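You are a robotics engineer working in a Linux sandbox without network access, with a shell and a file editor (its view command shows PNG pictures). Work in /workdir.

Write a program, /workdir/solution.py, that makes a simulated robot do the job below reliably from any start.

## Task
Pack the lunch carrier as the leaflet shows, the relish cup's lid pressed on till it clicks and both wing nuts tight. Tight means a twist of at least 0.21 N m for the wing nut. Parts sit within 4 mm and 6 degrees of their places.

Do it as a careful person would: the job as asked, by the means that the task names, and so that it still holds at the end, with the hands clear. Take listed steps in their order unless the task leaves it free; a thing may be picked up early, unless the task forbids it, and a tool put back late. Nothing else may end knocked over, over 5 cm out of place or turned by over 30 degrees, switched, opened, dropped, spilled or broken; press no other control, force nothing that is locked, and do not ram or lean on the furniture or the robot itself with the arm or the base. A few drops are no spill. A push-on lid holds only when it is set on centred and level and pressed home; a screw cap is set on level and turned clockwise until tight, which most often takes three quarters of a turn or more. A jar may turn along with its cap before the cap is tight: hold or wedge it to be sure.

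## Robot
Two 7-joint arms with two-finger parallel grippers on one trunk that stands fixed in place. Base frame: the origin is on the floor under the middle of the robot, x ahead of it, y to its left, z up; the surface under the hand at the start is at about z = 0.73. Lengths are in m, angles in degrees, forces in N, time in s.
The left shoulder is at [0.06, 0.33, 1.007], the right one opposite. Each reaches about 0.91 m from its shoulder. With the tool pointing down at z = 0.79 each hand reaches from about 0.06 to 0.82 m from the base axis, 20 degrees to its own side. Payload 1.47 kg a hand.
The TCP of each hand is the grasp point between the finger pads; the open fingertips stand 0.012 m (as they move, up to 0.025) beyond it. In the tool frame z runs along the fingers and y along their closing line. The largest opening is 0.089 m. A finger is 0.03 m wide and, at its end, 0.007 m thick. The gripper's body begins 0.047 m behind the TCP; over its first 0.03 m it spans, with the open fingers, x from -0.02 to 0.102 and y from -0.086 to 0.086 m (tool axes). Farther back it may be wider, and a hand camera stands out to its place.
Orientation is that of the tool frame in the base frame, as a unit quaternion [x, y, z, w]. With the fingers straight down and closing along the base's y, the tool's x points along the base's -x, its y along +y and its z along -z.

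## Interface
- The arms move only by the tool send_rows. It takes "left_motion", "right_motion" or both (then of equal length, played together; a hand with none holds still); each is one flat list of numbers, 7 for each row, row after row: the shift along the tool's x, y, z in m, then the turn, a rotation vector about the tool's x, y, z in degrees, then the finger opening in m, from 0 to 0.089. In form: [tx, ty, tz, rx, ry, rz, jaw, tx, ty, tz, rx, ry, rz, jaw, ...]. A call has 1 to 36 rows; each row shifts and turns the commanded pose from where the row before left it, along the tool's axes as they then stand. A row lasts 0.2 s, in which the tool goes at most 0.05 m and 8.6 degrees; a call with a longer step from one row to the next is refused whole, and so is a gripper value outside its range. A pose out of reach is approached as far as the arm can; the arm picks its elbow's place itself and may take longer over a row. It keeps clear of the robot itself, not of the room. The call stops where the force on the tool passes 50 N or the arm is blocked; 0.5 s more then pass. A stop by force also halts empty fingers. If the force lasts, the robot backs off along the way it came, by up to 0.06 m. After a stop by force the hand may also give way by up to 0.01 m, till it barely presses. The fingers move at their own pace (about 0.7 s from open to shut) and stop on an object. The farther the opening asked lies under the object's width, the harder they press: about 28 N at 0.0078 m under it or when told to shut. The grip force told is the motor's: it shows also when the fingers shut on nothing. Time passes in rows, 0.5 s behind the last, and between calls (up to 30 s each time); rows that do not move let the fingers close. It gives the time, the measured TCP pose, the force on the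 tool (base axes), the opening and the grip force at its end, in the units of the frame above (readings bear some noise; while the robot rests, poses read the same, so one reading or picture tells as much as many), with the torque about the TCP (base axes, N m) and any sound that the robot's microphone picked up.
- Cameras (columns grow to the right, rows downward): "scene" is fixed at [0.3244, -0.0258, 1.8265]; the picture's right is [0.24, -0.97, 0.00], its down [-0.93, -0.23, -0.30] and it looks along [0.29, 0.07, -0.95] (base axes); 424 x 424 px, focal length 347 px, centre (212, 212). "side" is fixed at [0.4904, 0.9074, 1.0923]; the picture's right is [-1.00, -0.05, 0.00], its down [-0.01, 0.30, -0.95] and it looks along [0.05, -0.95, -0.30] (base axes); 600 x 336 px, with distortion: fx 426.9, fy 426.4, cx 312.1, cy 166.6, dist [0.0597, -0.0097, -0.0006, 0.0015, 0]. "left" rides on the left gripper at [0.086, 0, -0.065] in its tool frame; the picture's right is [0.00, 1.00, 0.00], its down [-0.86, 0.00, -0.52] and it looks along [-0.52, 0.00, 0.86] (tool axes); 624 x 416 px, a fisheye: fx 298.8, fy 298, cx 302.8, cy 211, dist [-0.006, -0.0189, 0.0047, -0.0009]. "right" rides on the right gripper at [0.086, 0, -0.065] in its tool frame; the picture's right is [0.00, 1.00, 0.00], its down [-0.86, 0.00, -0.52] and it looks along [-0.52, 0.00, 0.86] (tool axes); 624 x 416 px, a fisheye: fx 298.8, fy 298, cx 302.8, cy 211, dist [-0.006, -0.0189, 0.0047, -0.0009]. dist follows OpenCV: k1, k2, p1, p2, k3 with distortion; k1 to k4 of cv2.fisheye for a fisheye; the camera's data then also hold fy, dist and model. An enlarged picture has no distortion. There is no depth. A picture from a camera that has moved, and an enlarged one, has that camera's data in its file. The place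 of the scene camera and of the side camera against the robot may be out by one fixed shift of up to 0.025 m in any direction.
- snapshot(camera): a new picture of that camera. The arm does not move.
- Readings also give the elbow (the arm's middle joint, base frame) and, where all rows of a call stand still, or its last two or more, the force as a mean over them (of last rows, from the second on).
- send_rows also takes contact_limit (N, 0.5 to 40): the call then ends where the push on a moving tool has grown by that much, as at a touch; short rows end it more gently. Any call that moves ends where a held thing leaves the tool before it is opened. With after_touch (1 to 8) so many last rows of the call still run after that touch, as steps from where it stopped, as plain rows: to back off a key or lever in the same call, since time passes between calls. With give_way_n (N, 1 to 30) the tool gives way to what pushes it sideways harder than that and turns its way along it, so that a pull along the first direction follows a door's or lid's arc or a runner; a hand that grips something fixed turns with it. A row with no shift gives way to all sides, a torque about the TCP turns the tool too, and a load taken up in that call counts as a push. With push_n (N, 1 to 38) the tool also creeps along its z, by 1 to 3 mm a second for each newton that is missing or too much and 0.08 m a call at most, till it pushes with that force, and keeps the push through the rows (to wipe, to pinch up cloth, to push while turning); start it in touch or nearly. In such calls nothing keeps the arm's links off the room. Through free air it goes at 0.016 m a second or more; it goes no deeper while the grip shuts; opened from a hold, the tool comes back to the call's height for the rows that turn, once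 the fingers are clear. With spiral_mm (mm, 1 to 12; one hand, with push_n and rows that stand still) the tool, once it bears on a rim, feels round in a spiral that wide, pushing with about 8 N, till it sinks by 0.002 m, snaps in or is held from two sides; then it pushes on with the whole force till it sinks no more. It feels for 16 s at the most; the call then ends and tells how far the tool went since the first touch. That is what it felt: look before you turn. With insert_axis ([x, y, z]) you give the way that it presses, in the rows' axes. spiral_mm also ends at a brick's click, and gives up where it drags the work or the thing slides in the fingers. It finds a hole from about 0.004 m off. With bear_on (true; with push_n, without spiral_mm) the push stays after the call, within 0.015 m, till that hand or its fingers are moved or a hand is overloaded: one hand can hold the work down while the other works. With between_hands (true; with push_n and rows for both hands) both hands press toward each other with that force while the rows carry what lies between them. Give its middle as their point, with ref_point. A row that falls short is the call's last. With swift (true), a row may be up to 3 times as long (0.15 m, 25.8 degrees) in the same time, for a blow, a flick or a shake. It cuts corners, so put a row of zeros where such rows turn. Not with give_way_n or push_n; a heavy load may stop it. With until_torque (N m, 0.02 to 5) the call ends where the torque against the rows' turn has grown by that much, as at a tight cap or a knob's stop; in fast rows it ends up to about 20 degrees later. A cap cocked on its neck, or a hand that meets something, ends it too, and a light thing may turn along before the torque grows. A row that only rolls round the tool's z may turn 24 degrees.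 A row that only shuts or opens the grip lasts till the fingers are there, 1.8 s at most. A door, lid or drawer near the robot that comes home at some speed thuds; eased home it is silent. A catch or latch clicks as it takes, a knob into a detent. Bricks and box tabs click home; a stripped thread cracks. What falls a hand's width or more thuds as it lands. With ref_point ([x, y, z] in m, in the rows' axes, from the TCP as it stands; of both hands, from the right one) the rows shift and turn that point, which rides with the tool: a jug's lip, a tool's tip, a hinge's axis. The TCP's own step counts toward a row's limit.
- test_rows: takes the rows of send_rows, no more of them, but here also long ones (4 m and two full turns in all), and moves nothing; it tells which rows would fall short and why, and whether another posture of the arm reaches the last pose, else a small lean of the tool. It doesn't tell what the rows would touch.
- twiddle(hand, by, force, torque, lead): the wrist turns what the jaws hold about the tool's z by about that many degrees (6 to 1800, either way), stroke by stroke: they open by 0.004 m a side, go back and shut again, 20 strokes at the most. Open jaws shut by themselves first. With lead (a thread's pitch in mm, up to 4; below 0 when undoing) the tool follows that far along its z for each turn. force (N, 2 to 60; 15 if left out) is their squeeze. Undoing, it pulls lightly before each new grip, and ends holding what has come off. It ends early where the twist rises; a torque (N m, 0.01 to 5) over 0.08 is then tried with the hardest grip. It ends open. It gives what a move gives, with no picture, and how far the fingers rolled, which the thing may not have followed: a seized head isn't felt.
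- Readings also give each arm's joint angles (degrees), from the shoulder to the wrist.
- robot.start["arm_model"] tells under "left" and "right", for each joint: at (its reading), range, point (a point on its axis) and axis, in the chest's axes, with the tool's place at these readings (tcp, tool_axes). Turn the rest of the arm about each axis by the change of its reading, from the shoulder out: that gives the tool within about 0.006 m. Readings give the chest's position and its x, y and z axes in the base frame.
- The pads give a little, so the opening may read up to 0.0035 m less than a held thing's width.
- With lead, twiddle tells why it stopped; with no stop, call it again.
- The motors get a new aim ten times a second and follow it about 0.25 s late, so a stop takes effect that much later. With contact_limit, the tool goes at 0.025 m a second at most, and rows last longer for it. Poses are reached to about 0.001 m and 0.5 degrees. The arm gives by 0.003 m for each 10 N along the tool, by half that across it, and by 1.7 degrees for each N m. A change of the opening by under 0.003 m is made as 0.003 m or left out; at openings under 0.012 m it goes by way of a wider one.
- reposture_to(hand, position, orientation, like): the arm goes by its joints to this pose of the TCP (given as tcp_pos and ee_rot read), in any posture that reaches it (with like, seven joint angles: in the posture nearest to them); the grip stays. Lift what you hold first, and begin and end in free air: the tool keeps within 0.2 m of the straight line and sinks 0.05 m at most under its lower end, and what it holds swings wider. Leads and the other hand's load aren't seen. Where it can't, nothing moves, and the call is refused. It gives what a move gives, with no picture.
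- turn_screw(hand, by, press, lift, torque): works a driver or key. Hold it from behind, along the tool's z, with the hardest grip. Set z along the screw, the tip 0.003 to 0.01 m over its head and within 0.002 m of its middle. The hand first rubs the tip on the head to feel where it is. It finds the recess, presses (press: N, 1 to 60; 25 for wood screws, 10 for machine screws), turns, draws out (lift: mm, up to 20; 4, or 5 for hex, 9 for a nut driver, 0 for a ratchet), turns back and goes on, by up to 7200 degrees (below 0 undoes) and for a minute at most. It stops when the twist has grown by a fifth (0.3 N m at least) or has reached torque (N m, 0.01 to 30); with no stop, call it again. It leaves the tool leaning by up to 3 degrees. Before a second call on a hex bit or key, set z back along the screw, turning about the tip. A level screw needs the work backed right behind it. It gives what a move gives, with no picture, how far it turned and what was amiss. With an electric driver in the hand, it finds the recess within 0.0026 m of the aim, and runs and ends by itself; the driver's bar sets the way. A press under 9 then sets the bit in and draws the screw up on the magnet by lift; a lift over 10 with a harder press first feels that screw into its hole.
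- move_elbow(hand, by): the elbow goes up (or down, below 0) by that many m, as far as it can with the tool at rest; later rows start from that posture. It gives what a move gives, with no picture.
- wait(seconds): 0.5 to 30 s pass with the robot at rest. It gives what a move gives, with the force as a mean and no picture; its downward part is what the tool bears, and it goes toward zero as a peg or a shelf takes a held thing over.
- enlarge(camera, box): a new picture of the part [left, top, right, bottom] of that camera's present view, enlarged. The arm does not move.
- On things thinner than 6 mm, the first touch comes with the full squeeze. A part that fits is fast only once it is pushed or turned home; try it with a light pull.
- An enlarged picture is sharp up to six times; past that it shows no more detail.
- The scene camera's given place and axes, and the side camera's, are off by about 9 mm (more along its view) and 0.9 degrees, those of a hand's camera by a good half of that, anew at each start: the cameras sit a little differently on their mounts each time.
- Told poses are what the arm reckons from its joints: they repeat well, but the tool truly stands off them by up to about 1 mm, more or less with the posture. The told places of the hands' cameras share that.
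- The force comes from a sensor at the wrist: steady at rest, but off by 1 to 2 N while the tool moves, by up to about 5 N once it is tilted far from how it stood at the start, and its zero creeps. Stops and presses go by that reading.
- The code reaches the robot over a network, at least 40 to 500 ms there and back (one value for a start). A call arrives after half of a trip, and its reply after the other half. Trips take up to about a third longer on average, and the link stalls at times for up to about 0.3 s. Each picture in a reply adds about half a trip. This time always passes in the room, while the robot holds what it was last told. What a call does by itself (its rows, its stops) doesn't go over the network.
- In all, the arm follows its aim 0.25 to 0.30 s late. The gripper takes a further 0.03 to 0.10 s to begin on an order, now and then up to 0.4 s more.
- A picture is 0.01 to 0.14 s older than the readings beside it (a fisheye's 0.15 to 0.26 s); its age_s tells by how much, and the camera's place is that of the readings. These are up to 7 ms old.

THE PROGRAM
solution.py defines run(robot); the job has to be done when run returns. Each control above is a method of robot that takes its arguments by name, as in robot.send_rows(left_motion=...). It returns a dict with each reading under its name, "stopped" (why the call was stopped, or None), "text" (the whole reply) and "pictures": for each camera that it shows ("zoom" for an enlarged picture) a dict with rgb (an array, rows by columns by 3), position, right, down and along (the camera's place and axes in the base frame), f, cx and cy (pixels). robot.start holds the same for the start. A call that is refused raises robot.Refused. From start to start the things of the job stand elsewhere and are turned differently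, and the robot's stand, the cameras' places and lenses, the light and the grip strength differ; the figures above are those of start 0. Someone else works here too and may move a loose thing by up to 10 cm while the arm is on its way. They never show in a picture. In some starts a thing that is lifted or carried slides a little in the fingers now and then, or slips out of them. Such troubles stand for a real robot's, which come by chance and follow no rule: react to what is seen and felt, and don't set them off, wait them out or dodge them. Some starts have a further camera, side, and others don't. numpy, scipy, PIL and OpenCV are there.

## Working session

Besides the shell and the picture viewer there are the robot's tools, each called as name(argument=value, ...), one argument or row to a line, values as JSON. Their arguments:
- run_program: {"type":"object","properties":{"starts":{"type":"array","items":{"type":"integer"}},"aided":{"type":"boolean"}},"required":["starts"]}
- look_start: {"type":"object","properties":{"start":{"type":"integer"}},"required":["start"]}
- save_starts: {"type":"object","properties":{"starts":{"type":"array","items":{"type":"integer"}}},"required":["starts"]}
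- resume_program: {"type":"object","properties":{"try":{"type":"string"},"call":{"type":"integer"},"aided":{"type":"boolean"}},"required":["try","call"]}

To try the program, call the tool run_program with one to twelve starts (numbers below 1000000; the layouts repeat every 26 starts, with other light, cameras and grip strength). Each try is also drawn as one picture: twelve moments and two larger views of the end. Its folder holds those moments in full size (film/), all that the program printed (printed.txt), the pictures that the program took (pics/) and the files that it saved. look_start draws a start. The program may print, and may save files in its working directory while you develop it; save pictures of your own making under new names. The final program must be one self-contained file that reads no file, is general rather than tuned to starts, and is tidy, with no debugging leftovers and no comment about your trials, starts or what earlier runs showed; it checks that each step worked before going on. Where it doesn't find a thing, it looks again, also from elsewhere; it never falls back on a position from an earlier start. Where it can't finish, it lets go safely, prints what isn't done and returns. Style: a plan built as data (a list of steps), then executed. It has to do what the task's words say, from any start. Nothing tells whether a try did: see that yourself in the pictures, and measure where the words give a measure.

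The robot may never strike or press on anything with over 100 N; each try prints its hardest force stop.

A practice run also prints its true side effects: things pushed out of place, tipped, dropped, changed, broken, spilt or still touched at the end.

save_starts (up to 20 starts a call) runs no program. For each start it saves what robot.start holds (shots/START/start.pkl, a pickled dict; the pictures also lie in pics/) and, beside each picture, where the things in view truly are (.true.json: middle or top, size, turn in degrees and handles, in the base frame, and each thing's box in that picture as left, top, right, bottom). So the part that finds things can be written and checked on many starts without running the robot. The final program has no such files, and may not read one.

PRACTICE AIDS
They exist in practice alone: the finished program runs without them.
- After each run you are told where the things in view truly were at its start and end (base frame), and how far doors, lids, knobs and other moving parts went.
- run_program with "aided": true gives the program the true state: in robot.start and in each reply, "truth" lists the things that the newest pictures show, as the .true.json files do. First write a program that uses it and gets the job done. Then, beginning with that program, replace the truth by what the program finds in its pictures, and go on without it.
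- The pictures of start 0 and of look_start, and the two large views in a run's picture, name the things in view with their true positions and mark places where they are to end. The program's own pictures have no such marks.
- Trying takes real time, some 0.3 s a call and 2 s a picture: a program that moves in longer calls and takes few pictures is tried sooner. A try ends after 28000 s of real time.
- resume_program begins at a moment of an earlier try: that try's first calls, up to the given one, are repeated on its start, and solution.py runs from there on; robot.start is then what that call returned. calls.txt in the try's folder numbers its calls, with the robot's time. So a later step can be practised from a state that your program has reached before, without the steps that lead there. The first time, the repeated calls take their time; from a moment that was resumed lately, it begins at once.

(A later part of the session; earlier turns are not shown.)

resume_program(
  try="016_start6",
  call=402,
  aided=true,
)

```text
start 6: the program ran to its end; ended at 1382 s after 486 calls; force stops 0; side effects: none; picture: runs/027_start6/film.png
truly, at the start (base frame, m): carrier frame middle [0.59, 0.013, 0.83], turned -83.0 degrees; blue lunch pan middle [0.588, -0.349, 0.759], turned 91.0 degrees; yellow lunch pan middle [0.51, 0.429, 0.759], turned 137.0 degrees; green lunch pan middle [0.53, -0.188, 0.759], turned 178.0 degrees; red lunch pan middle [0.56, 0.23, 0.759], turned 0.0 degrees; relish cup middle [0.77, 0.29, 0.75], turned -90.0 degrees; lunch pan lid middle [0.733, 0.385, 0.751], turned -90.0 degrees; carrier handle middle [0.735, -0.21, 0.778], turned -90.0 degrees; relish cup lid middle [0.735, 0.188, 0.744], turned -90.0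 degrees; wing nut middle [0.649, -0.225, 0.745], turned -40.0 degrees; wing nut middle [0.76, -0.365, 0.747], turned -90.0 degrees; parts board middle [0.63, 0.305, 0.734], turned -90.0 degrees
truly, at the end (base frame, m): carrier frame middle [0.591, 0.023, 0.83], turned -81.0 degrees; blue lunch pan middle [0.592, 0.023, 0.757], turned -81.0 degrees; yellow lunch pan middle [0.591, 0.023, 0.795], turned -80.0 degrees; green lunch pan middle [0.593, 0.023, 0.833], turned -81.0 degrees; red lunch pan middle [0.592, 0.023, 0.871], turned -80.0 degrees; lunch pan lid middle [0.594, 0.022, 0.9], turned 172.0 degrees; carrier handle middle [0.592, 0.022, 0.925], turned -80.0 degrees; wing nut middle [0.604, -0.05, 0.929], turned 109.0 degrees; wing nut middle [0.579, 0.096, 0.929], turned 40.0 degrees; parts board middle [0.631, -0.266, 0.734], turned -90.0 degrees; parts board middle [0.63, 0.305, 0.734], turned -90.0 degrees; lunch carrier leaflet middle [0.958, 0.14, 0.863], turned -98.0 degrees
truly, parts that move: second towel arm turns from 0 (shut) to 122 (open) degrees: 77 at the start, 77 to 77 on the way, 77 at the end
582.0, 87.0, 929.0], 37.0, 0)] [([591.0, 13.0, 830.0], -83.0, 0)]
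[843 1308s] #### tighten the first wing nut
[850 1327s] sight first wing nut [600.8 -60.5 919.7] y171.1 t0.5 q0.82
[853 1338s] feel True tool [618.7  53.6 918.8] y-12.9 t125.2 F [ 1.6  1.5 -1. ]
[855 1341s] feel False tool [617.5  52.7 915.1] y-12.9 t125.2 F [0.  0.9 0.5]
[860 1345s] bearing l [617.2  52.8 914.7] y-12.9 t125.0 lag [ 3.4  7.  -6.7] F [ 2.   1.4 13.4] M [-0.14 -0.03  0.08] jaw 0.0 21.3
[861 1345s] sight first wing nut [600.5 -60.3 919.4] y170.7 t0.3 q0.82
[866 1352s] lined [ 0.2 -0.3  0.2] asked [0.5 0.5 0.1]
[867 1354s] feel True tool [600.3 -60.8 953.8] y-9.6 t179.5 F [ 0.4  0.9 -0.9]
[869 1356s] rolled 5 True r [600.  -60.6 954. ] y-14.1 t179.9 lag [-0.8  1.   0.1] F [-1.9  1.7 -1.1] M [-0.11  0.08  0.1 ] jaw 3.9 24.2
[870 1357s] rolled 5 True r [600.  -60.6 954. ] y-19.3 t179.9 lag [-0.7  1.   0.1] F [-1.9  2.  -1. ] M [-0.12  0.09  0.11] jaw 3.9 23.9
[871 1358s] rolled 5 True r [600.  -60.6 954. ] y-24.3 t179.8 lag [-0.6  1.1  0.1] F [-2.1  2.3 -0.9] M [-0.11  0.11  0.1 ] jaw 3.9 25.1
[872 1360s] rolled 5 True r [600.  -60.7 954. ] y-29.2 t179.8 lag [-0.5  1.2  0.1] F [-1.9  1.7 -0.9] M [-0.12  0.09  0.12] jaw 3.9 23.3
[873 1361s] rolled 5 True r [600.1 -60.7 954. ] y-34.2 t179.9 lag [-0.3  1.2  0.1] F [-2.2  2.4 -0.9] M [-0.13  0.09  0.11] jaw 3.9 24.2
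[874 1362s] rolled 5 True r [600.1 -60.7 954. ] y-39.1 t179.8 lag [-0.2  1.2  0.1] F [-2.1  2.1 -0.9] M [-0.16  0.08  0.11] jaw 3.9 24.3
[875 1363s] rolled 5 True r [600.2 -60.8 954. ] y-44.0 t179.9 lag [0.1 1.2 0.1] F [-2.2  2.2 -1. ] M [-0.12  0.11  0.13] jaw 3.9 24.5
[876 1364s] rolled 5 True r [600.2 -60.8 954. ] y-49.1 t179.9 lag [0.2 1.2 0.1] F [-2.2  2.3 -0.7] M [-0.17  0.06  0.12] jaw 3.9 23.3
[877 1365s] rolled 5 True r [600.2 -60.8 954. ] y-54.2 t179.9 lag [0.3 1.2 0.1] F [-1.8  2.2 -1.1] M [-0.14  0.08  0.13] jaw 3.9 23.8
[878 1366s] rolled 5 True r [600.2 -60.8 954. ] y-58.9 t179.8 lag [0.4 1.2 0.1] F [-1.7  2.2 -1. ] M [-0.15  0.08  0.11] jaw 3.9 24.4
[879 1367s] rolled 5 True r [600.2 -60.8 954. ] y-64.0 t179.8 lag [0.5 1.1 0.1] F [-1.6  2.3 -0.7] M [-0.12  0.11  0.12] jaw 3.9 24.0
[880 1368s] rolled 5 True r [600.2 -60.8 954. ] y-69.0 t179.9 lag [0.6 1.1 0.1] F [-1.7  2.2 -0.9] M [-0.15  0.09  0.17] jaw 3.9 24.1
[881 1369s] rolled 5 True r [600.1 -60.9 954. ] y-74.0 t180.0 lag [0.7 1.2 0.1] F [-1.5  2.2 -0.9] M [-0.16  0.11  0.14] jaw 3.9 24.4
[888 1382s] TROUBLE the first wing nut is no longer where it was
```

```bash
cd /workdir && grep -v "lined\|feel True tool\|sight" runs/027_start6/printed.txt | cut -c1-190 | head -64; tail -8 runs/027_start6/log.txt | cut -c1-260
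```

```text
[402 0s] #### set the first wing nut on a rod
[409 620s] == first wing nut right grip [ 5.9 19.1 17.6] y-90.0 t82.9 at [ 656.1 -216.7  745.6] y-41.1 t90.9
[414 632s] == first wing nut right grip [ 5.8 17.7 20. ] y-90.0 t90.0 at [ 654.9 -216.7  744.7] y-40.6 t90.1
[425 645s] hold vs plan [ 0.1 -0.3 -1.  -0.5 -0.1 -0.3] q0.83 jaw 31.5 20.3
[429 663s] feel True load [571.  -45.6 975.6] y-158.1 t0.3 F [-3.2 -1.  -0.1]
[430 664s] feel True load [571.3 -45.7 965.9] y-158.1 t0.3 F [-3.2 -1.1  0.1]
[432 665s] rod [599.8 -61.  930.4] was [601.  -60.5 929.8] q0.60
[433 669s] feel True load [631.4 -46.4 976.1] y-158.1 t0.3 F [-3.3 -1.1 -0.2]
[434 670s] feel True load [631.4 -46.5 965.6] y-158.2 t0.3 F [-3.2 -1.2  0. ]
[436 672s] rod [600.2 -60.7 930. ] was [601.  -60.5 929.8] q0.67
[436 672s] frame [591.1  13.2 730.4] y96.9 t0.0 miss 0.19
[439 675s] hold vs plan [ 0.  -0.4 -0.9 -0.5 -0.2 -0.5] q0.83 jaw 31.3 20.3
[442 681s] feel True load [599.7 -60.5 925.8] y-158.4 t0.3 F [-3.8 -1.7  2.7]
[447 686s] checkpoint set the first wing nut on a rod 447
[447 686s] [([599.0, -61.0, 935.0], -158.0, 0), ([760.0, -367.0, 747.0], -90.0, 0)] [([590.0, 13.0, 830.0], -83.0, 0)]
[447 686s] #### spin the first wing nut down
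[462 714s] rolled 136 True r [600.  -61.4 960. ] y-113.9 t179.9 lag [ 1.  -0.6 -0.7] F [-2.2 -1.3  1. ] M [-0.04  0.02  0.03] jaw 3.9 23.8
[473 732s] rolled 179 True r [600.6 -61.5 959.8] y-113.7 t179.7 lag [ 0.2 -0.3 -0.2] F [0.2 0.6 0.3] M [-0.02  0.02  0.04] jaw 3.9 24.4
[485 750s] rolled 180 True r [600.7 -61.5 959.1] y-114.2 t179.7 lag [ 0.3 -0.3 -0.1] F [-0.4  1.   0.4] M [-0.08  0.03  0.04] jaw 3.9 24.1
[499 772s] rolled 180 True r [600.2 -61.6 958.7] y-113.9 t179.8 lag [ 0.1 -0.3 -0.5] F [0.1 0.7 0.2] M [-0.07  0.02  0.02] jaw 3.9 23.7
[513 793s] rolled 179 True r [600.7 -62.1 958.1] y-113.9 t179.6 lag [ 0.2 -0.8 -0.3] F [0.2 0.3 0. ] M [-0.06  0.    0.  ] jaw 3.9 24.3
[527 815s] rolled 179 True r [600.8 -62.2 957.8] y-113.4 t180.0 lag [ 0.4 -0.6 -0.5] F [-0.2  0.6 -0.1] M [-0.03  0.03  0.  ] jaw 3.9 23.8
[541 837s] rolled 180 True r [600.6 -62.5 957.2] y-113.9 t179.9 lag [ 0.6 -0.5 -0.6] F [-0.3  0.6  0.1] M [-0.08  0.01  0.01] jaw 3.9 24.3
[554 857s] rolled 179 True r [601.2 -62.  956.8] y-113.2 t179.9 lag [ 0.3 -1.  -0.2] F [-0.8 -0.2  0. ] M [ 0.13 -0.06  0.02] jaw 3.9 24.0
[570 881s] rolled 180 True r [601.  -62.5 956.2] y-113.8 t179.7 lag [ 0.8 -1.  -0.8] F [-0.8 -2.2  3.3] M [-0.08 -0.03  0.05] jaw 3.9 24.5
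[584 904s] rolled 180 True r [601.4 -62.3 955.9] y-114.2 t179.7 lag [ 0.4 -0.8 -1. ] F [0.2 0.1 3. ] M [-0.08  0.04  0.04] jaw 3.9 23.4
[601 929s] rolled 179 True r [600.9 -63.  954.9] y-113.8 t179.9 lag [ 1.2 -1.1 -0.4] F [-0.8 -2.   0.2] M [0.01 0.06 0.04] jaw 3.9 24.1
[616 952s] rolled 179 True r [601.3 -62.9 954.7] y-114.2 t179.8 lag [ 1.  -1.9 -0.3] F [-1.2 -2.5  0. ] M [-0.1   0.02  0.05] jaw 3.9 24.0
[629 970s] stop: stopped in row 8 (right hand): the torque grew by the amount asked; the commanded pose is now the measured one
[629 970s] rolled 179 False r [602.2 -62.6 955.1] y-8.8 t179.8 lag [0. 0. 0.] F [-0.1  0.6  0.9] M [-0.09  0.04 -0.08] jaw 3.9 24.1
[631 973s] checkpoint spin the first wing nut down 631
[631 973s] [([601.0, -62.0, 929.0], 171.0, 0), ([760.0, -367.0, 747.0], -90.0, 0)] [([591.0, 11.0, 830.0], -82.0, 0)]
[631 973s] #### set the second wing nut on the other rod
[631 973s] == second wing nut right grip [ 0.  12.8 28.9] y-90.0 t165.0 at [ 762.8 -365.9  735.9] y90.4 t1.4
[635 980s] == second wing nut right grip [ 0.  12.7 28.6] y-90.0 t165.0 at [ 761.4 -367.   736.9] y89.7 t0.6
[645 993s] hold vs plan [ 0.   2.4 -0.5  0.   0.1 -0.3] q0.86 jaw 32.0 22.9
[648 1003s] feel True load [552.   70.7 975.1] y-172.6 t0.2 F [ 0.   0.4 -0.3]
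[649 1004s] feel True load [551.7  70.9 965.4] y-172.6 t0.2 F [ 0.   0.5 -0.4]
[652 1006s] rod [582.   84.3 931.2] was [582.2  86.6 930.4] q0.70
[653 1011s] feel True load [611.3  86.8 975. ] y-173.0 t0.3 F [ 0.   0.5 -0.6]
[654 1012s] feel True load [611.4  86.3 964.6] y-173.0 t0.3 F [ 0.2  0.3 -0.4]
[657 1014s] rod [582.3  84.2 930.9] was [582.2  86.6 930.4] q0.79
[657 1014s] frame [591.2  10.6 730.4] y97.0 t0.0 miss 0.04
[661 1019s] hold vs plan [ 0.1  2.3 -0.5 -0.2 -0.5 -0.5] q0.83 jaw 32.0 23.2
[667 1028s] feel False load [581.8  84.  925.5] y-172.7 t0.3 F [ 0.1  0.6 -0.3]
[671 1032s] checkpoint set the second wing nut on the other rod 671
[671 1032s] [([601.0, -62.0, 929.0], 171.0, 0), ([581.0, 84.0, 935.0], 7.0, 0)] [([591.0, 11.0, 830.0], -82.0, 0)]
[671 1032s] #### spin the second wing nut down
[683 1057s] rolled 172 True l [581.5  84.3 959.7] y-164.8 t179.8 lag [ 0.8  0.2 -0.5] F [-0.4  0.6 -0.1] M [-0.03 -0.01  0.02] jaw 3.9 24.0
[696 1078s] rolled 180 True l [580.8  84.5 958.3] y-164.3 t179.8 lag [ 1.6  0.1 -1. ] F [-0.3 -0.7  0. ] M [0.   0.01 0.04] jaw 3.9 23.9
[711 1100s] rolled 180 True l [581.7  84.  958. ] y-163.9 t179.8 lag [ 0.6 -0.1 -0.8] F [ 0.1  0.1 -0.1] M [-0.01  0.02  0.02] jaw 3.9 23.8
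[723 1120s] rolled 180 True l [581.3  84.7 958.2] y-163.4 t179.6 lag [ 0.5  0.3 -0.7] F [ 0.3 -0.1 -0.5] M [-0.02 -0.02  0.06] jaw 3.9 24.1
[735 1140s] rolled 180 True l [580.7  84.2 956.9] y-163.2 t179.9 lag [ 1.2  0.  -0.6] F [-0.4  0.1  0.5] M [-0.01 -0.01  0.03] jaw 3.9 23.8
[751 1165s] rolled 180 True l [580.7  84.3 955.8] y-162.7 t179.9 lag [ 1.2  0.5 -0.4] F [-0.2  0.5 -0.1] M [-0.02  0.02  0.03] jaw 3.9 24.4
[765 1186s] rolled 180 True l [580.5  84.8 955.7] y-162.4 t179.9 lag [ 1.1  0.4 -0.4] F [-0.2 -0.4  0. ] M [0.   0.   0.01] jaw 3.9 23.3
[783 1214s] rolled 180 True l [580.2  84.6 954.4] y-162.4 t179.9 lag [ 1.1  0.2 -0.4] F [ 0.6  0.  -0.2] M [-0.01 -0.01  0.03] jaw 3.9 24.4
[796 1234s] rolled 180 True l [580.4  84.6 955.2] y-162.3 t179.9 lag [ 0.9  0.6 -0.6] F [-2.5  1.6  0.4] M [-0.03 -0.03  0.05] jaw 3.9 23.8
[813 1260s] rolled 180 True l [581.3  85.6 953.9] y-162.5 t179.8 lag [-0.2  1.3 -0.3] F [-1.8  1.4 -0.6] M [-0.01 -0.05  0.02] jaw 3.9 24.1
[826 1280s] rolled 180 True l [581.7  86.  953.7] y-162.2 t179.6 lag [ 0.4  0.8 -0.5] F [ 0.  -0.1 -0.7] M [-0.03 -0.03  0.03] jaw 3.9 23.7
[841 1305s] stop: stopped in row 18 (left hand): the torque grew by the amount asked; the commanded pose is now the measured one
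[841 1305s] rolled 180 False l [582.3  86.3 953.3] y-143.0 t179.8 lag [0. 0. 0.] F [ 0.1  0.1 -0.6] M [-0.01 -0.05 -0.03] jaw 3.9 24.4
[843 1308s] checkpoint spin the second wing nut down 843
[843 1308s] [([600.0, -60.0, 929.0], 171.0, 0), ([582.0, 87.0, 929.0], 37.0, 0)] [([591.0, 13.0, 830.0], -83.0, 0)]
[843 1308s] #### tighten the first wing nut
880 1368.3 send_rows r rows2 {} tcp=[0.5996, -0.0609, 0.9537] ee_=[0.824, -0.567, -0.002, 0.0] for=[-1.7, 2.2, -0.9] wri=[-0.15, 0.09, 0.17] ope=0.0039 gra=24.1 joi=[18.0, 27.2, 11.0, 83.1, -5.1, 70.2, 98.7] 
881 1369.3 send_rows r rows2 {} tcp=[0.5995, -0.061, 0.9537] ee_=[0.798, -0.602, -0.001, 0.0] for=[-1.5, 2.2, -0.9] wri=[-0.16, 0.11, 0.14] ope=0.0039 gra=24.4 joi=[18.6, 27.2, 10.2, 83.1, -4.7, 70.2, 103.4] 
882 1370.5 send_rows r rows1 {} tcp=[0.5994, -0.061, 0.9539] ee_=[0.798, -0.603, -0.001, 0.0] for=[0.3, 1.0, -0.9] wri=[-0.16, 0.04, 0.02] ope=0.0161 gra=0.0 joi=[18.6, 27.1, 10.2, 83.1, -4.7, 70.2, 103.5] 
883 1371.7 send_rows r rows3 {} tcp=[0.5988, -0.0621, 0.9741] ee_=[0.798, -0.603, -0.002, -0.005] for=[0.3, 0.9, -1.1] wri=[-0.14, 0.06, 0.02] ope=0.0161 gra=0.0 joi=[18.5, 26.0, 10.2, 81.6, -4.3, 72.4, 103.1] 
884 1375.0 send_rows l rows13 {} tcp=[0.6334, 0.1183, 0.9656] ee_=[0.881, -0.098, -0.056, 0.46] for=[-0.1, 0.0, -0.6] wri=[-0.08, 0.03, 0.04] ope=0.0 gra=21.5 joi=[-6.6, 34.9, 12.0, 82.5, 48.3, 80.1, -25.1] 
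885 1379.5 send_rows l rows19 {} tcp=[0.4214, 0.4817, 1.0311] ee_=[0.981, 0.195, -0.003, 0.002] for=[0.2, -0.2, -0.7] wri=[0.03, 0.04, 0.04] ope=0.0 gra=21.3 joi=[-19.3, -16.4, -3.1, 123.2, -0.8, 73.7, 0.4] 
886 1380.4 send_rows l rows1 {} tcp=[0.4216, 0.4822, 1.0309] ee_=[0.981, 0.195, -0.004, 0.002] for=[0.2, 0.0, -0.8] wri=[-0.01, 0.06, 0.04] ope=0.0 gra=20.9 joi=[-19.3, -16.3, -3.2, 123.1, -0.8, 73.7, 0.4] 
887 1381.6 wait l rows0 {'seconds': 0.5} tcp=[0.4216, 0.4822, 1.0309] ee_=[0.981, 0.195, -0.004, 0.002] for=[0.3, 0.0, -0.7] wri=[-0.01, 0.07, 0.04] ope=0.0 gra=20.7 joi=[-19.3, -16.3, -3.2, 123.1, -0.8, 73.7, 0.4] 
```

View /workdir/runs/027_start6/film.png

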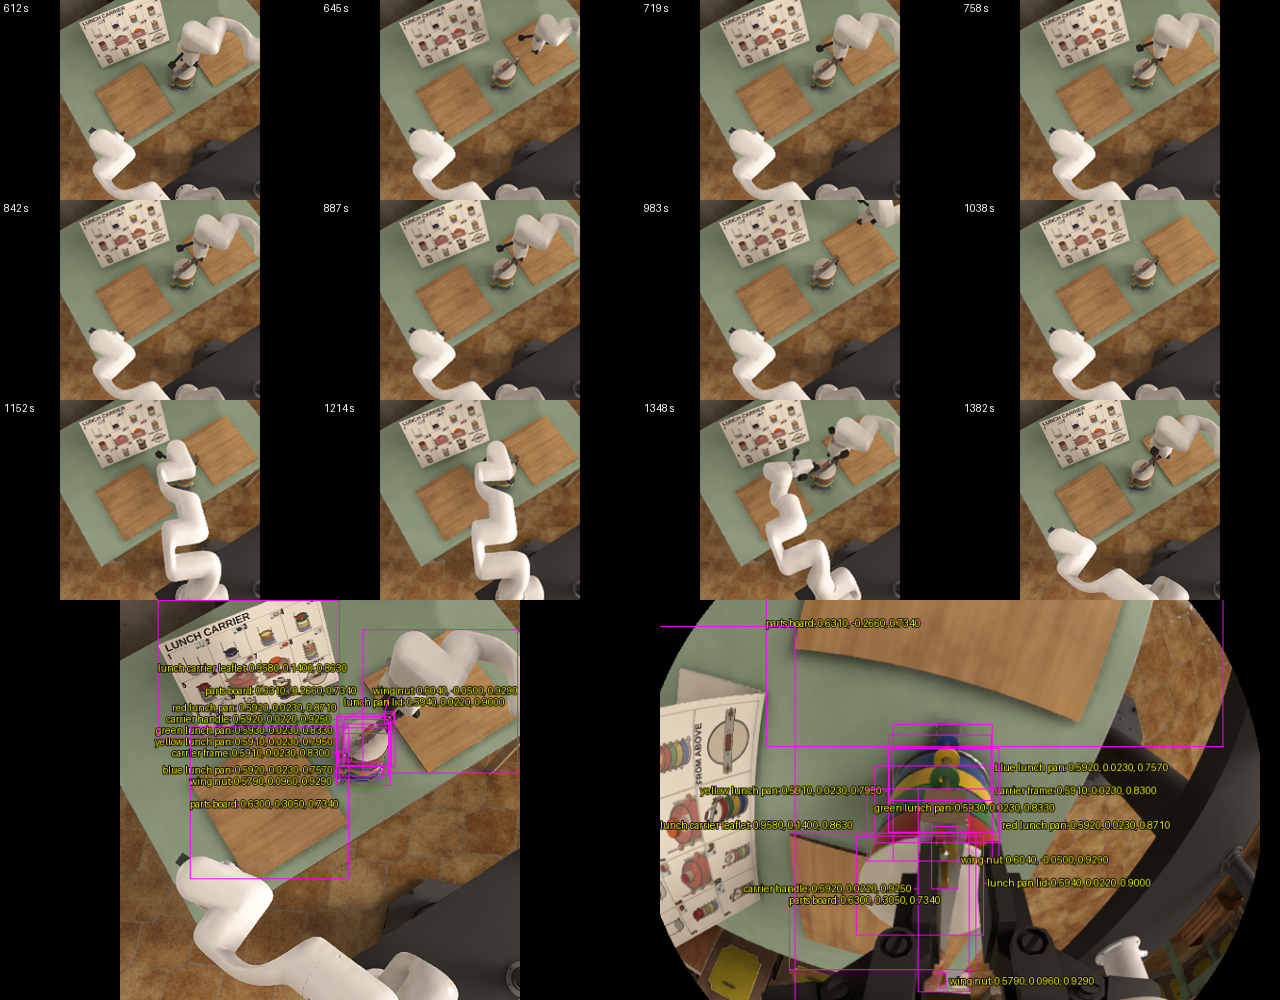

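```bash
cd /workdir && wc -l src/*.py dev/*.py && cat build.sh && cat src/10_geometry.py src/20_gripper.py src/25_parts.py
```

```text
   223 src/10_geometry.py
    37 src/20_gripper.py
   152 src/25_parts.py
   217 src/30_vision.py
   111 src/35_finding.py
   230 src/40_hand.py
    74 src/45_grips.py
   431 src/50_job.py
    35 src/60_plan.py
    57 dev/ba.py
    37 dev/base.py
    34 dev/fing.py
    18 dev/fing2.py
    21 dev/fing3.py
    20 dev/fing4.py
    18 dev/fing5.py
    30 dev/fing6.py
    30 dev/fit2.py
    18 dev/fit3.py
    10 dev/fit4.py
    46 dev/fitparts.py
    46 dev/geo.py
    85 dev/hooks.py
    25 dev/lib.py
    12 dev/mont.py
    12 dev/montage.py
    22 dev/plan.py
    13 dev/plan2.py
    16 dev/showlog.py
     7 dev/truths.py
     4 dev/vs.py
    19 dev/x1.py
    27 dev/x2.py
    19 dev/x3.py
    11 dev/x4.py
    33 dev/x5.py
    22 dev/x6.py
    24 dev/x7.py
    10 dev/x8.py
  2256 total
#!/bin/bash
# usage: build.sh [dev files...]  -> solution.py
cd /workdir; cat src/*.py "$@" > solution.py; python -m py_compile solution.py && wc -l solution.py
import functools
import itertools
import re
from dataclasses import dataclass

import cv2
import numpy as np
from scipy.spatial.transform import Rotation

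MM = 0.001
X, Y, Z = np.eye(3)


# ---------------------------------------------------------------- geometry

def unit(v):
    return np.asarray(v, float) / (np.linalg.norm(v, axis=-1, keepdims=True) + 1e-12)


def rot(axis, degrees):
    return Rotation.from_rotvec(unit(axis) * degrees, degrees=True).as_matrix()


def pose(place=(0, 0, 0), axes=np.eye(3)):
    T = np.eye(4)
    T[:3, :3], T[:3, 3] = axes, place
    return T


def turn(axis, degrees):
    return pose(axes=rot(axis, degrees))


def inv(T):
    return pose(-T[:3, :3].T @ T[:3, 3], T[:3, :3].T)


def carry(T, points):
    return np.asarray(points, float) @ T[:3, :3].T + T[:3, 3]


def shifted(T, by):
    return pose(by) @ T


def twist(v):
    return pose(v[:3], Rotation.from_rotvec(v[3:]).as_matrix())


def untwist(T):
    return np.r_[T[:3, 3], Rotation.from_matrix(T[:3, :3]).as_rotvec()]


def gap(A, B):
    """Distance (m) and angle (degrees) between two poses."""
    v = untwist(inv(A) @ B)
    return np.linalg.norm(v[:3]), np.degrees(np.linalg.norm(v[3:]))


def angle_between(a, b):
    return np.degrees(np.arccos(np.clip(unit(a) @ unit(b), -1, 1)))


def wrap(degrees, period=360):
    return (degrees + period / 2) % period - period / 2


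def yaw_of(T):
    return np.degrees(np.arctan2(T[1, 0], T[0, 0]))


def tilt_of(T):
    return np.degrees(np.arccos(np.clip(T[2, 2], -1, 1)))


def level(place, yaw):
    return pose(place, rot(Z, yaw))


def flat(v):
    return np.array([v[0], v[1], 0.0])


def blend(A, B, share):
    v = untwist(inv(A) @ B)
    return A @ twist(v * share)


def leeway(shift, rise, tilt, yaw):
    """How far a fit may leave its guess, in mm and degrees of the thing's own axes."""
    return np.r_[np.array([shift, shift, rise]) * MM, np.radians([tilt, tilt, yaw])] + 1e-7


def grid(*axes):
    return np.stack(np.meshgrid(*axes, indexing="ij"), -1).reshape(-1, len(axes))


def span(half, step):
    n = int(round(half / step))
    return np.arange(-n, n + 1) * step


class Convex:
    """A convex solid: the points with normals @ point <= offsets."""

    def __init__(self, normals, offsets):
        self.normals, self.offsets = normals, offsets

    def blocks(self, eye, points):
        rays = points - eye
        rates = rays @ self.normals.T + 1e-12
        cuts = (self.offsets - self.normals @ eye) / rates
        enter, leave = np.where(rates < 0, cuts, 0).max(1), np.where(rates > 0, cuts, 1).min(1)
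        return (np.minimum(leave, 1) - np.maximum(enter, 0)) * np.linalg.norm(rays, axis=1) > 0.4 * MM


class Box(Convex):
    """A solid box, given by its ranges in mm."""

    def __init__(self, x, y, z):
        self.low, self.high = np.sort(np.array([x, y, z], float) * MM, axis=1).T
        super().__init__(np.vstack([np.eye(3), -np.eye(3)]), np.r_[self.high, -self.low])

    def distance(self, points):
        out = np.maximum(self.low - points, points - self.high)
        return np.linalg.norm(np.maximum(out, 0), axis=1) + np.minimum(out.max(1), 0)

    def skin(self, step=6 * MM):
        points = grid(*[np.linspace(a, b, int((b - a) / step) + 2) for a, b in zip(self.low, self.high)])
        return points[self.distance(points) > -1e-6]


class Plate(Convex):
    """A convex polygon in the xz plane, with a thickness to both sides; given in mm."""

    def __init__(self, corners, half):
        self.corners = np.array([(x, y, z) for y in (-half, half) for x, z in corners]) * MM
        ring = self.corners[:len(corners)]
        normals = unit(np.cross(np.roll(ring, -1, 0) - ring, Y))
        normals *= np.sign(((ring - ring.mean(0)) * normals).sum(1))[:, None]
        super().__init__(np.vstack([normals, Y, -Y]), np.r_[(normals * ring).sum(1), half * MM, half * MM])

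    def skin(self):
        return self.corners


class Drum:
    """A solid upright cylinder, given in mm."""

    def __init__(self, radius, z, x=0):
        self.radius, self.z, self.centre = radius * MM, np.array(z) * MM, np.array([x * MM, 0])

    def blocks(self, eye, points):
        rays = points - eye + 1e-12
        start = eye[:2] - self.centre
        a, b = (rays[:, :2] ** 2).sum(1), rays[:, :2] @ start
        root = np.sqrt(np.maximum(b * b - a * (start @ start - self.radius ** 2), 0))
        ends = np.sort((self.z[:, None] - eye[2]) / rays[:, 2], axis=0)
        enter, leave = np.maximum((-b - root) / a, ends[0]), np.minimum((-b + root) / a, ends[1])
        return (np.minimum(leave, 1) - np.maximum(enter, 0)) * np.linalg.norm(rays, axis=1) > 0.4 * MM

    def skin(self, step=6 * MM):
        a = np.linspace(0, 2 * np.pi, int(2 * np.pi * self.radius / step) + 4, endpoint=False)
        ring = self.centre + self.radius * np.c_[np.cos(a), np.sin(a)]
        heights = np.linspace(*self.z, int(np.ptp(self.z) / step) + 2)
        return np.vstack([np.c_[ring, np.full(len(a), z)] for z in heights])


class Bowl(Drum):
    """A drum that can be seen into from above, within the inner radius and down to its floor."""

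    def __init__(self, radius, z, inner, floor):
        super().__init__(radius, z)
        self.inner, self.floor = inner * MM, floor * MM

    def blocks(self, eye, points):
        mouth = eye + (points - eye) * (self.z[1] - eye[2]) / (points[:, 2:] - eye[2] + 1e-12)
        within = np.maximum(np.hypot(*mouth[:, :2].T), np.hypot(*points[:, :2].T)) < self.inner
        return super().blocks(eye, points) & ~(within & (points[:, 2] > self.floor))


def hidden(solids, eye, points):
    out = np.zeros(len(points), bool)
    for solid in solids:
        out |= solid.blocks(eye, points)
    return out


# Outlines are arrays with a row for each point: its place, then its tangent. They are given in mm.

def arc(centre, radius, n, start=0, end=360):
    a = np.radians(start + (np.arange(n) + 0.5) * (end - start) / n)
    out = np.c_[np.cos(a), np.sin(a), 0 * a]
    return np.c_[(centre + radius * out) * MM, np.cross(Z, out)]


def line(a, b, n):
    a, b = np.array(a, float), np.array(b, float)
    return np.c_[(a + (np.arange(n)[:, None] + 0.5) / n * (b - a)) * MM, np.tile(unit(b - a), (n, 1))]


def flanks(eye, x, radius, z, n):
    """The two side lines of an upright cylinder, as seen from eye."""
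    to = eye[:2] / MM - (x, 0)
    far = np.linalg.norm(to)
    if far < 1.5 * radius:
        return np.zeros((0, 6))
    angles = np.arctan2(to[1], to[0]) + np.array([-1, 1]) * np.arccos(radius / far)
    feet = [(x + radius * np.cos(a), radius * np.sin(a)) for a in angles]
    return np.vstack([line((*foot, z[0]), (*foot, z[1]), n) for foot in feet])


def near_arc(eye, radius, z, n):
    """The part of a circle round the z axis that faces the eye."""
    far = np.hypot(*eye[:2]) / MM
    if far < 1.15 * radius:
        return np.zeros((0, 6))
    middle, half = np.degrees(np.arctan2(eye[1], eye[0])), np.degrees(np.arccos(radius / far))
    return arc((0, 0, z), radius, n, middle - half, middle + half)


def placed(T, outline):
    return np.c_[carry(T, outline[:, :3]), outline[:, 3:] @ T[:3, :3].T]


# ---------------------------------------------------------------- the gripper

WIDE_OPEN = 0.089
CAMERA_MOUNT = pose((0.0864, 0, -0.0644), rot(Y, -31.15) @ rot(Z, 90))


def fingertip(opening):
    """How far the fingertips stand beyond the TCP; the linkage draws them back as it opens."""
    return np.sqrt(0.055 ** 2 - (opening / 2 - 0.0089) ** 2) - 0.0305


def finger_solids(opening, margin=0.0):
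    inner, tip, m = opening / 2 / MM, fingertip(opening) / MM, margin
    return [Box((-wide - m, wide + m), (side * (inner + near - m), side * (inner + far + m)), (back, tip - short + m))
            for side in (-1, 1)
            for wide, near, far, back, short in ((15.8, 0, 7, tip - 40, 0), (8, 0, 14, tip - 40, 10),
                                                 (17, 0, 23, -50, 37), (12, 0, 44, -85, 52))]


BODY_SOLIDS = [Box((-24, 24), (-53, 53), (-75, -46)), Box((-31, 31), (-53, 53), (-115, -75)),
               Box((-42, 42), (-53, 53), (-200, -115)), Box((-59, -30), (-20, 20), (-125, -76))]
CAMERA_SOLIDS = [Box((70, 112), (-20, 20), (-100, -52)), Box((30, 80), (-12, 12), (-135, -80))]


def finger_outline(opening):
    """The edges of the fingers that the hand's own camera sees against the background."""
    tip, parts = fingertip(opening) / MM - 0.2, []
    for side in (-1, 1):
        def at(x, out, back):
            return x, side * (opening / 2 / MM + out), tip - back

        parts += [line(at(-14.6, 0.05, 3), at(-14.6, 0.05, 33), 16), line(at(15.8, 3, 1), at(15.8, 5.2, 1), 4),
                  line(at(15.8, 7.06, 3), at(15.8, 7.06, 10), 6), line(at(-11, 0.05, 0), at(11, 0.05, 0), 10),
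                  line(at(7.6, 14.1, 16), at(7.6, 14.1, 35), 12), line(at(7.6, 11.5, 9.87), at(7.6, 13.5, 9.87), 4)]
    return np.vstack(parts)


# ---------------------------------------------------------------- the parts (own axes: z up from the foot, in mm)

SIDES = (-1, 1)
ROD_X, ROD_TOP = 74, 200


class Shape:
    """What a part looks like. plan is a flat outline by which it is searched for, period its symmetry in degrees
    (0 if it is round), patch some points of its own colour, grain (mm) the size of its details."""

    period, colour, solids, grain = 180, None, [], 2.0
    marks = np.zeros((1, 3))

    @property
    def leeway(self):
        return leeway(4, 4, 3, 4 if self.period else 0)

    def edges(self, eye):
        return self.plan

    def outline(self, eye):
        edges = self.edges(eye)
        return edges[~hidden(self.solids, eye, edges[:, :3])]

    def skin(self):
        return np.vstack([solid.skin() for solid in self.solids])


class Rod(Shape):
    """The threaded end of a rod, with its axes at the tip."""

    name, period, grain, leeway = "rod", 0, 0.3, leeway(1, 1, 0, 0)
    profile = [(2, 0), (2.45, -1)] + [ring for k in range(1, 7) for ring in ((3.02, -k - 0.5), (2.55, -k - 1))]

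    def edges(self, eye):
        front = np.degrees(np.arctan2(eye[1], eye[0]))
        if angle_between(eye, Z) < 60:
            return np.vstack([arc((0, 0, 0), 2, 20), arc((0, 0, -1.8), 3.03, 12, front + 100, front + 260),
                              flanks(eye, 0, 3.03, (-13, -3), 7), flanks(eye, 0, 3, (-40, -17), 4),
                              near_arc(eye, 3, -13.8, 6)])
        across = rot(Z, front) @ Y
        teeth = [line(s * r * across + z * Z, s * r2 * across + z2 * Z, 5 if z == 0 else 1)
                 for s in SIDES for (r, z), (r2, z2) in zip(self.profile, self.profile[1:])]
        top = front if eye[2] < 0 else front + 180
        return np.vstack(teeth + [arc((0, 0, 0), 2, 14, top - 70, top + 70)]
                         + [arc((0, 0, z), r, 3, front - 60, front + 60) for r, z in self.profile[2::2]])


class Frame(Shape):
    name, leeway = "frame", leeway(4, 1, 0, 4)
    plan = np.vstack([arc((0, 0, 3), 60, 20, a, a + 140) for a in (20, 200)]
                     + [line((s * 62, t * 13, 3), (s * 85, t * 13, 3), 6) for s in SIDES for t in SIDES]
                     + [line((s * 86, -11, 3), (s * 86, 11, 3), 6) for s in SIDES])
    solids = ([Drum(59.5, (0, 2.5)), Box((-85.5, 85.5), (-12.5, 12.5), (0, 2.5))]
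              + [Drum(2.7, (0, ROD_TOP), s * ROD_X) for s in SIDES])

    def edges(self, eye):
        return np.vstack([self.plan] + [flanks(eye, s * ROD_X, 3, (15, ROD_TOP - 2), 10) for s in SIDES])


class Pan(Shape):
    marks = grid([-ROD_X, ROD_X], [0], [28]) * MM
    plan = np.vstack([arc((0, 0, 41), 56.1, 44), arc((0, 0, 41), 52.1, 44)]
                     + [arc((s * ROD_X, 0, 34), 4.12, 12) for s in SIDES]
                     + [arc((s * ROD_X, 0, 34), 10.97, 16, 90 * (1 - s) - 115, 90 * (1 - s) + 115) for s in SIDES]
                     + [line((s * 58, t * 8.9, 34), (s * 66, t * 8.9, 34), 3) for s in SIDES for t in SIDES])
    patch = np.vstack([arc((s * ROD_X, 0, 34), 7.5, 12) for s in SIDES])[:, :3]
    solids = ([Bowl(55.6, (4, 40.7), 52, 6), Drum(51, (0, 4))] + [Drum(10.7, (28, 33.8), s * ROD_X) for s in SIDES]
              + [Box((s * 55, s * 70), (-8.7, 8.7), (28, 33.8)) for s in SIDES])

    def __init__(self, name, colour):
        self.name, self.colour = name, colour

    def edges(self, eye):
        return np.vstack([self.plan, flanks(eye, 0, 55.7, (8, 26), 4), near_arc(eye, 55.7, 4.4, 12)])


class Cup(Shape):
    name, period, colour = "relish cup", 0, (150, 50, 80)
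    plan = np.vstack([arc((0, 0, 24), 22.95, 32), arc((0, 0, 24), 20.4, 32)])
    patch = arc((0, 0, 20), 9, 16)[:, :3]
    solids = [Drum(22.8, (1, 23.8))]

    def edges(self, eye):
        return np.vstack([self.plan, flanks(eye, 0, 23, (4, 22), 6), near_arc(eye, 23, 2, 16)])


class CupLid(Shape):
    name, period, colour = "relish cup lid", 0, (210, 95, 30)
    plan = arc((0, 0, 11.1), 26.45, 48)
    patch = arc((0, 0, 12), 14, 16)[:, :3]
    solids = [Drum(26.2, (0, 10.9))]

    def edges(self, eye):
        return np.vstack([self.plan, flanks(eye, 0, 26.5, (1, 10), 4), near_arc(eye, 26.5, 0, 20)])


class PanLid(Shape):
    name, period, colour = "pan lid", 0, (200, 190, 170)
    plan = arc((0, 0, 7.9), 55.9, 64)
    patch = arc((0, 0, 8), 38, 24)[:, :3]
    solids = [Drum(55.5, (4, 7.7)), Drum(51, (0, 4)), Drum(10.5, (8, 24)), Drum(12.2, (24, 26.8))]

    def edges(self, eye):
        return np.vstack([self.plan, arc((0, 0, 27), 12.4, 24), flanks(eye, 0, 10.7, (10, 22), 4),
                          near_arc(eye, 10.7, 8.7, 12)])


class Handle(Shape):
    name, colour = "handle", (140, 75, 55)
    marks = grid([-ROD_X, ROD_X], [0], [31]) * MM
    plan = np.vstack([line((-84, s * 12, 35), (84, s * 12, 35), 28) for s in SIDES]
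                     + [line((s * 85.9, -11, 35), (s * 85.9, 11, 35), 8) for s in SIDES]
                     + [arc((s * ROD_X, 0, 35), 4, 16) for s in SIDES])
    patch = line((-16, 0, 73), (16, 0, 73), 12)[:, :3]
    solids = ([Box((-85.7, 85.7), (-11.8, 11.8), (31, 34.8)), Box((-22, 22), (-6, 6), (66, 78)),
               Box((-32, 32), (-2.5, 2.5), (69, 75))]
              + [Box((s * 81, s * 85.7), (-11.8, 11.8), (0, 31)) for s in SIDES]
              + [Drum(2.6, (35, 70), s * 30) for s in SIDES])

    def edges(self, eye):
        to = eye / MM - (0, 0, 72)
        angles = np.arctan2(to[2], to[1]) + np.array(SIDES) * np.arccos(min(1, 7.4 / np.hypot(*to[1:])))
        wood = [line((-12, y, 72 + z), (12, y, 72 + z), 8) for y, z in 7.4 * np.c_[np.cos(angles), np.sin(angles)]]
        return np.vstack([self.plan] + wood + [flanks(eye, s * 30, 2.9, (42, 62), 4) for s in SIDES])


class Nut(Shape):
    colour, grain, leeway = (145, 105, 35), 0.9, leeway(4, 4, 5, 10)
    wing = [(4.6, 0.3), (11, 0.3), (16, 7.1), (16, 16.3), (14.3, 18.7), (10.8, 18.7), (8.3, 17.1), (4.6, 7.6)]
    patch = grid([-13, -11, -9, 9, 11, 13], [0], [7, 10, 13]) * MM

    def __init__(self, name):
        self.name = name
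        self.solids = [Drum(6.85, (0.1, 8.9))] + [Plate([(s * x * 0.99, z) for x, z in self.wing], 1.75) for s in SIDES]
        self.fixed = np.vstack(
            [arc((0, 0, z), 7, 8, a, a + 130) for z in (0, 9) for a in (25, 205)]
            + [line((s * a[0], y, a[1]), (s * b[0], y, b[1]), n) for s in SIDES for y in (-1.88, 1.88)
               for a, b, n in zip(self.wing, self.wing[1:], (2, 5, 6, 1, 2, 1, 6))]
            + [line((s * 6.75, y, 1), (s * 6.75, y, 8), 3) for s in SIDES for y in (-1.95, 1.95)])

    def edges(self, eye):
        return np.vstack([self.fixed, flanks(eye, 0, 7, (0.5, 8.5), 4)] + [arc((0, 0, z), 3.27, 12) for z in (0, 9)])


ROD, FRAME, CUP, CUP_LID, PAN_LID, HANDLE = Rod(), Frame(), Cup(), CupLid(), PanLid(), Handle()
NUTS = [Nut("first wing nut"), Nut("second wing nut")]
BLUE, YELLOW = Pan("blue pan", (40, 60, 140)), Pan("yellow pan", (215, 165, 35))
GREEN, RED = Pan("green pan", (60, 120, 70)), Pan("red pan", (160, 40, 35))
```

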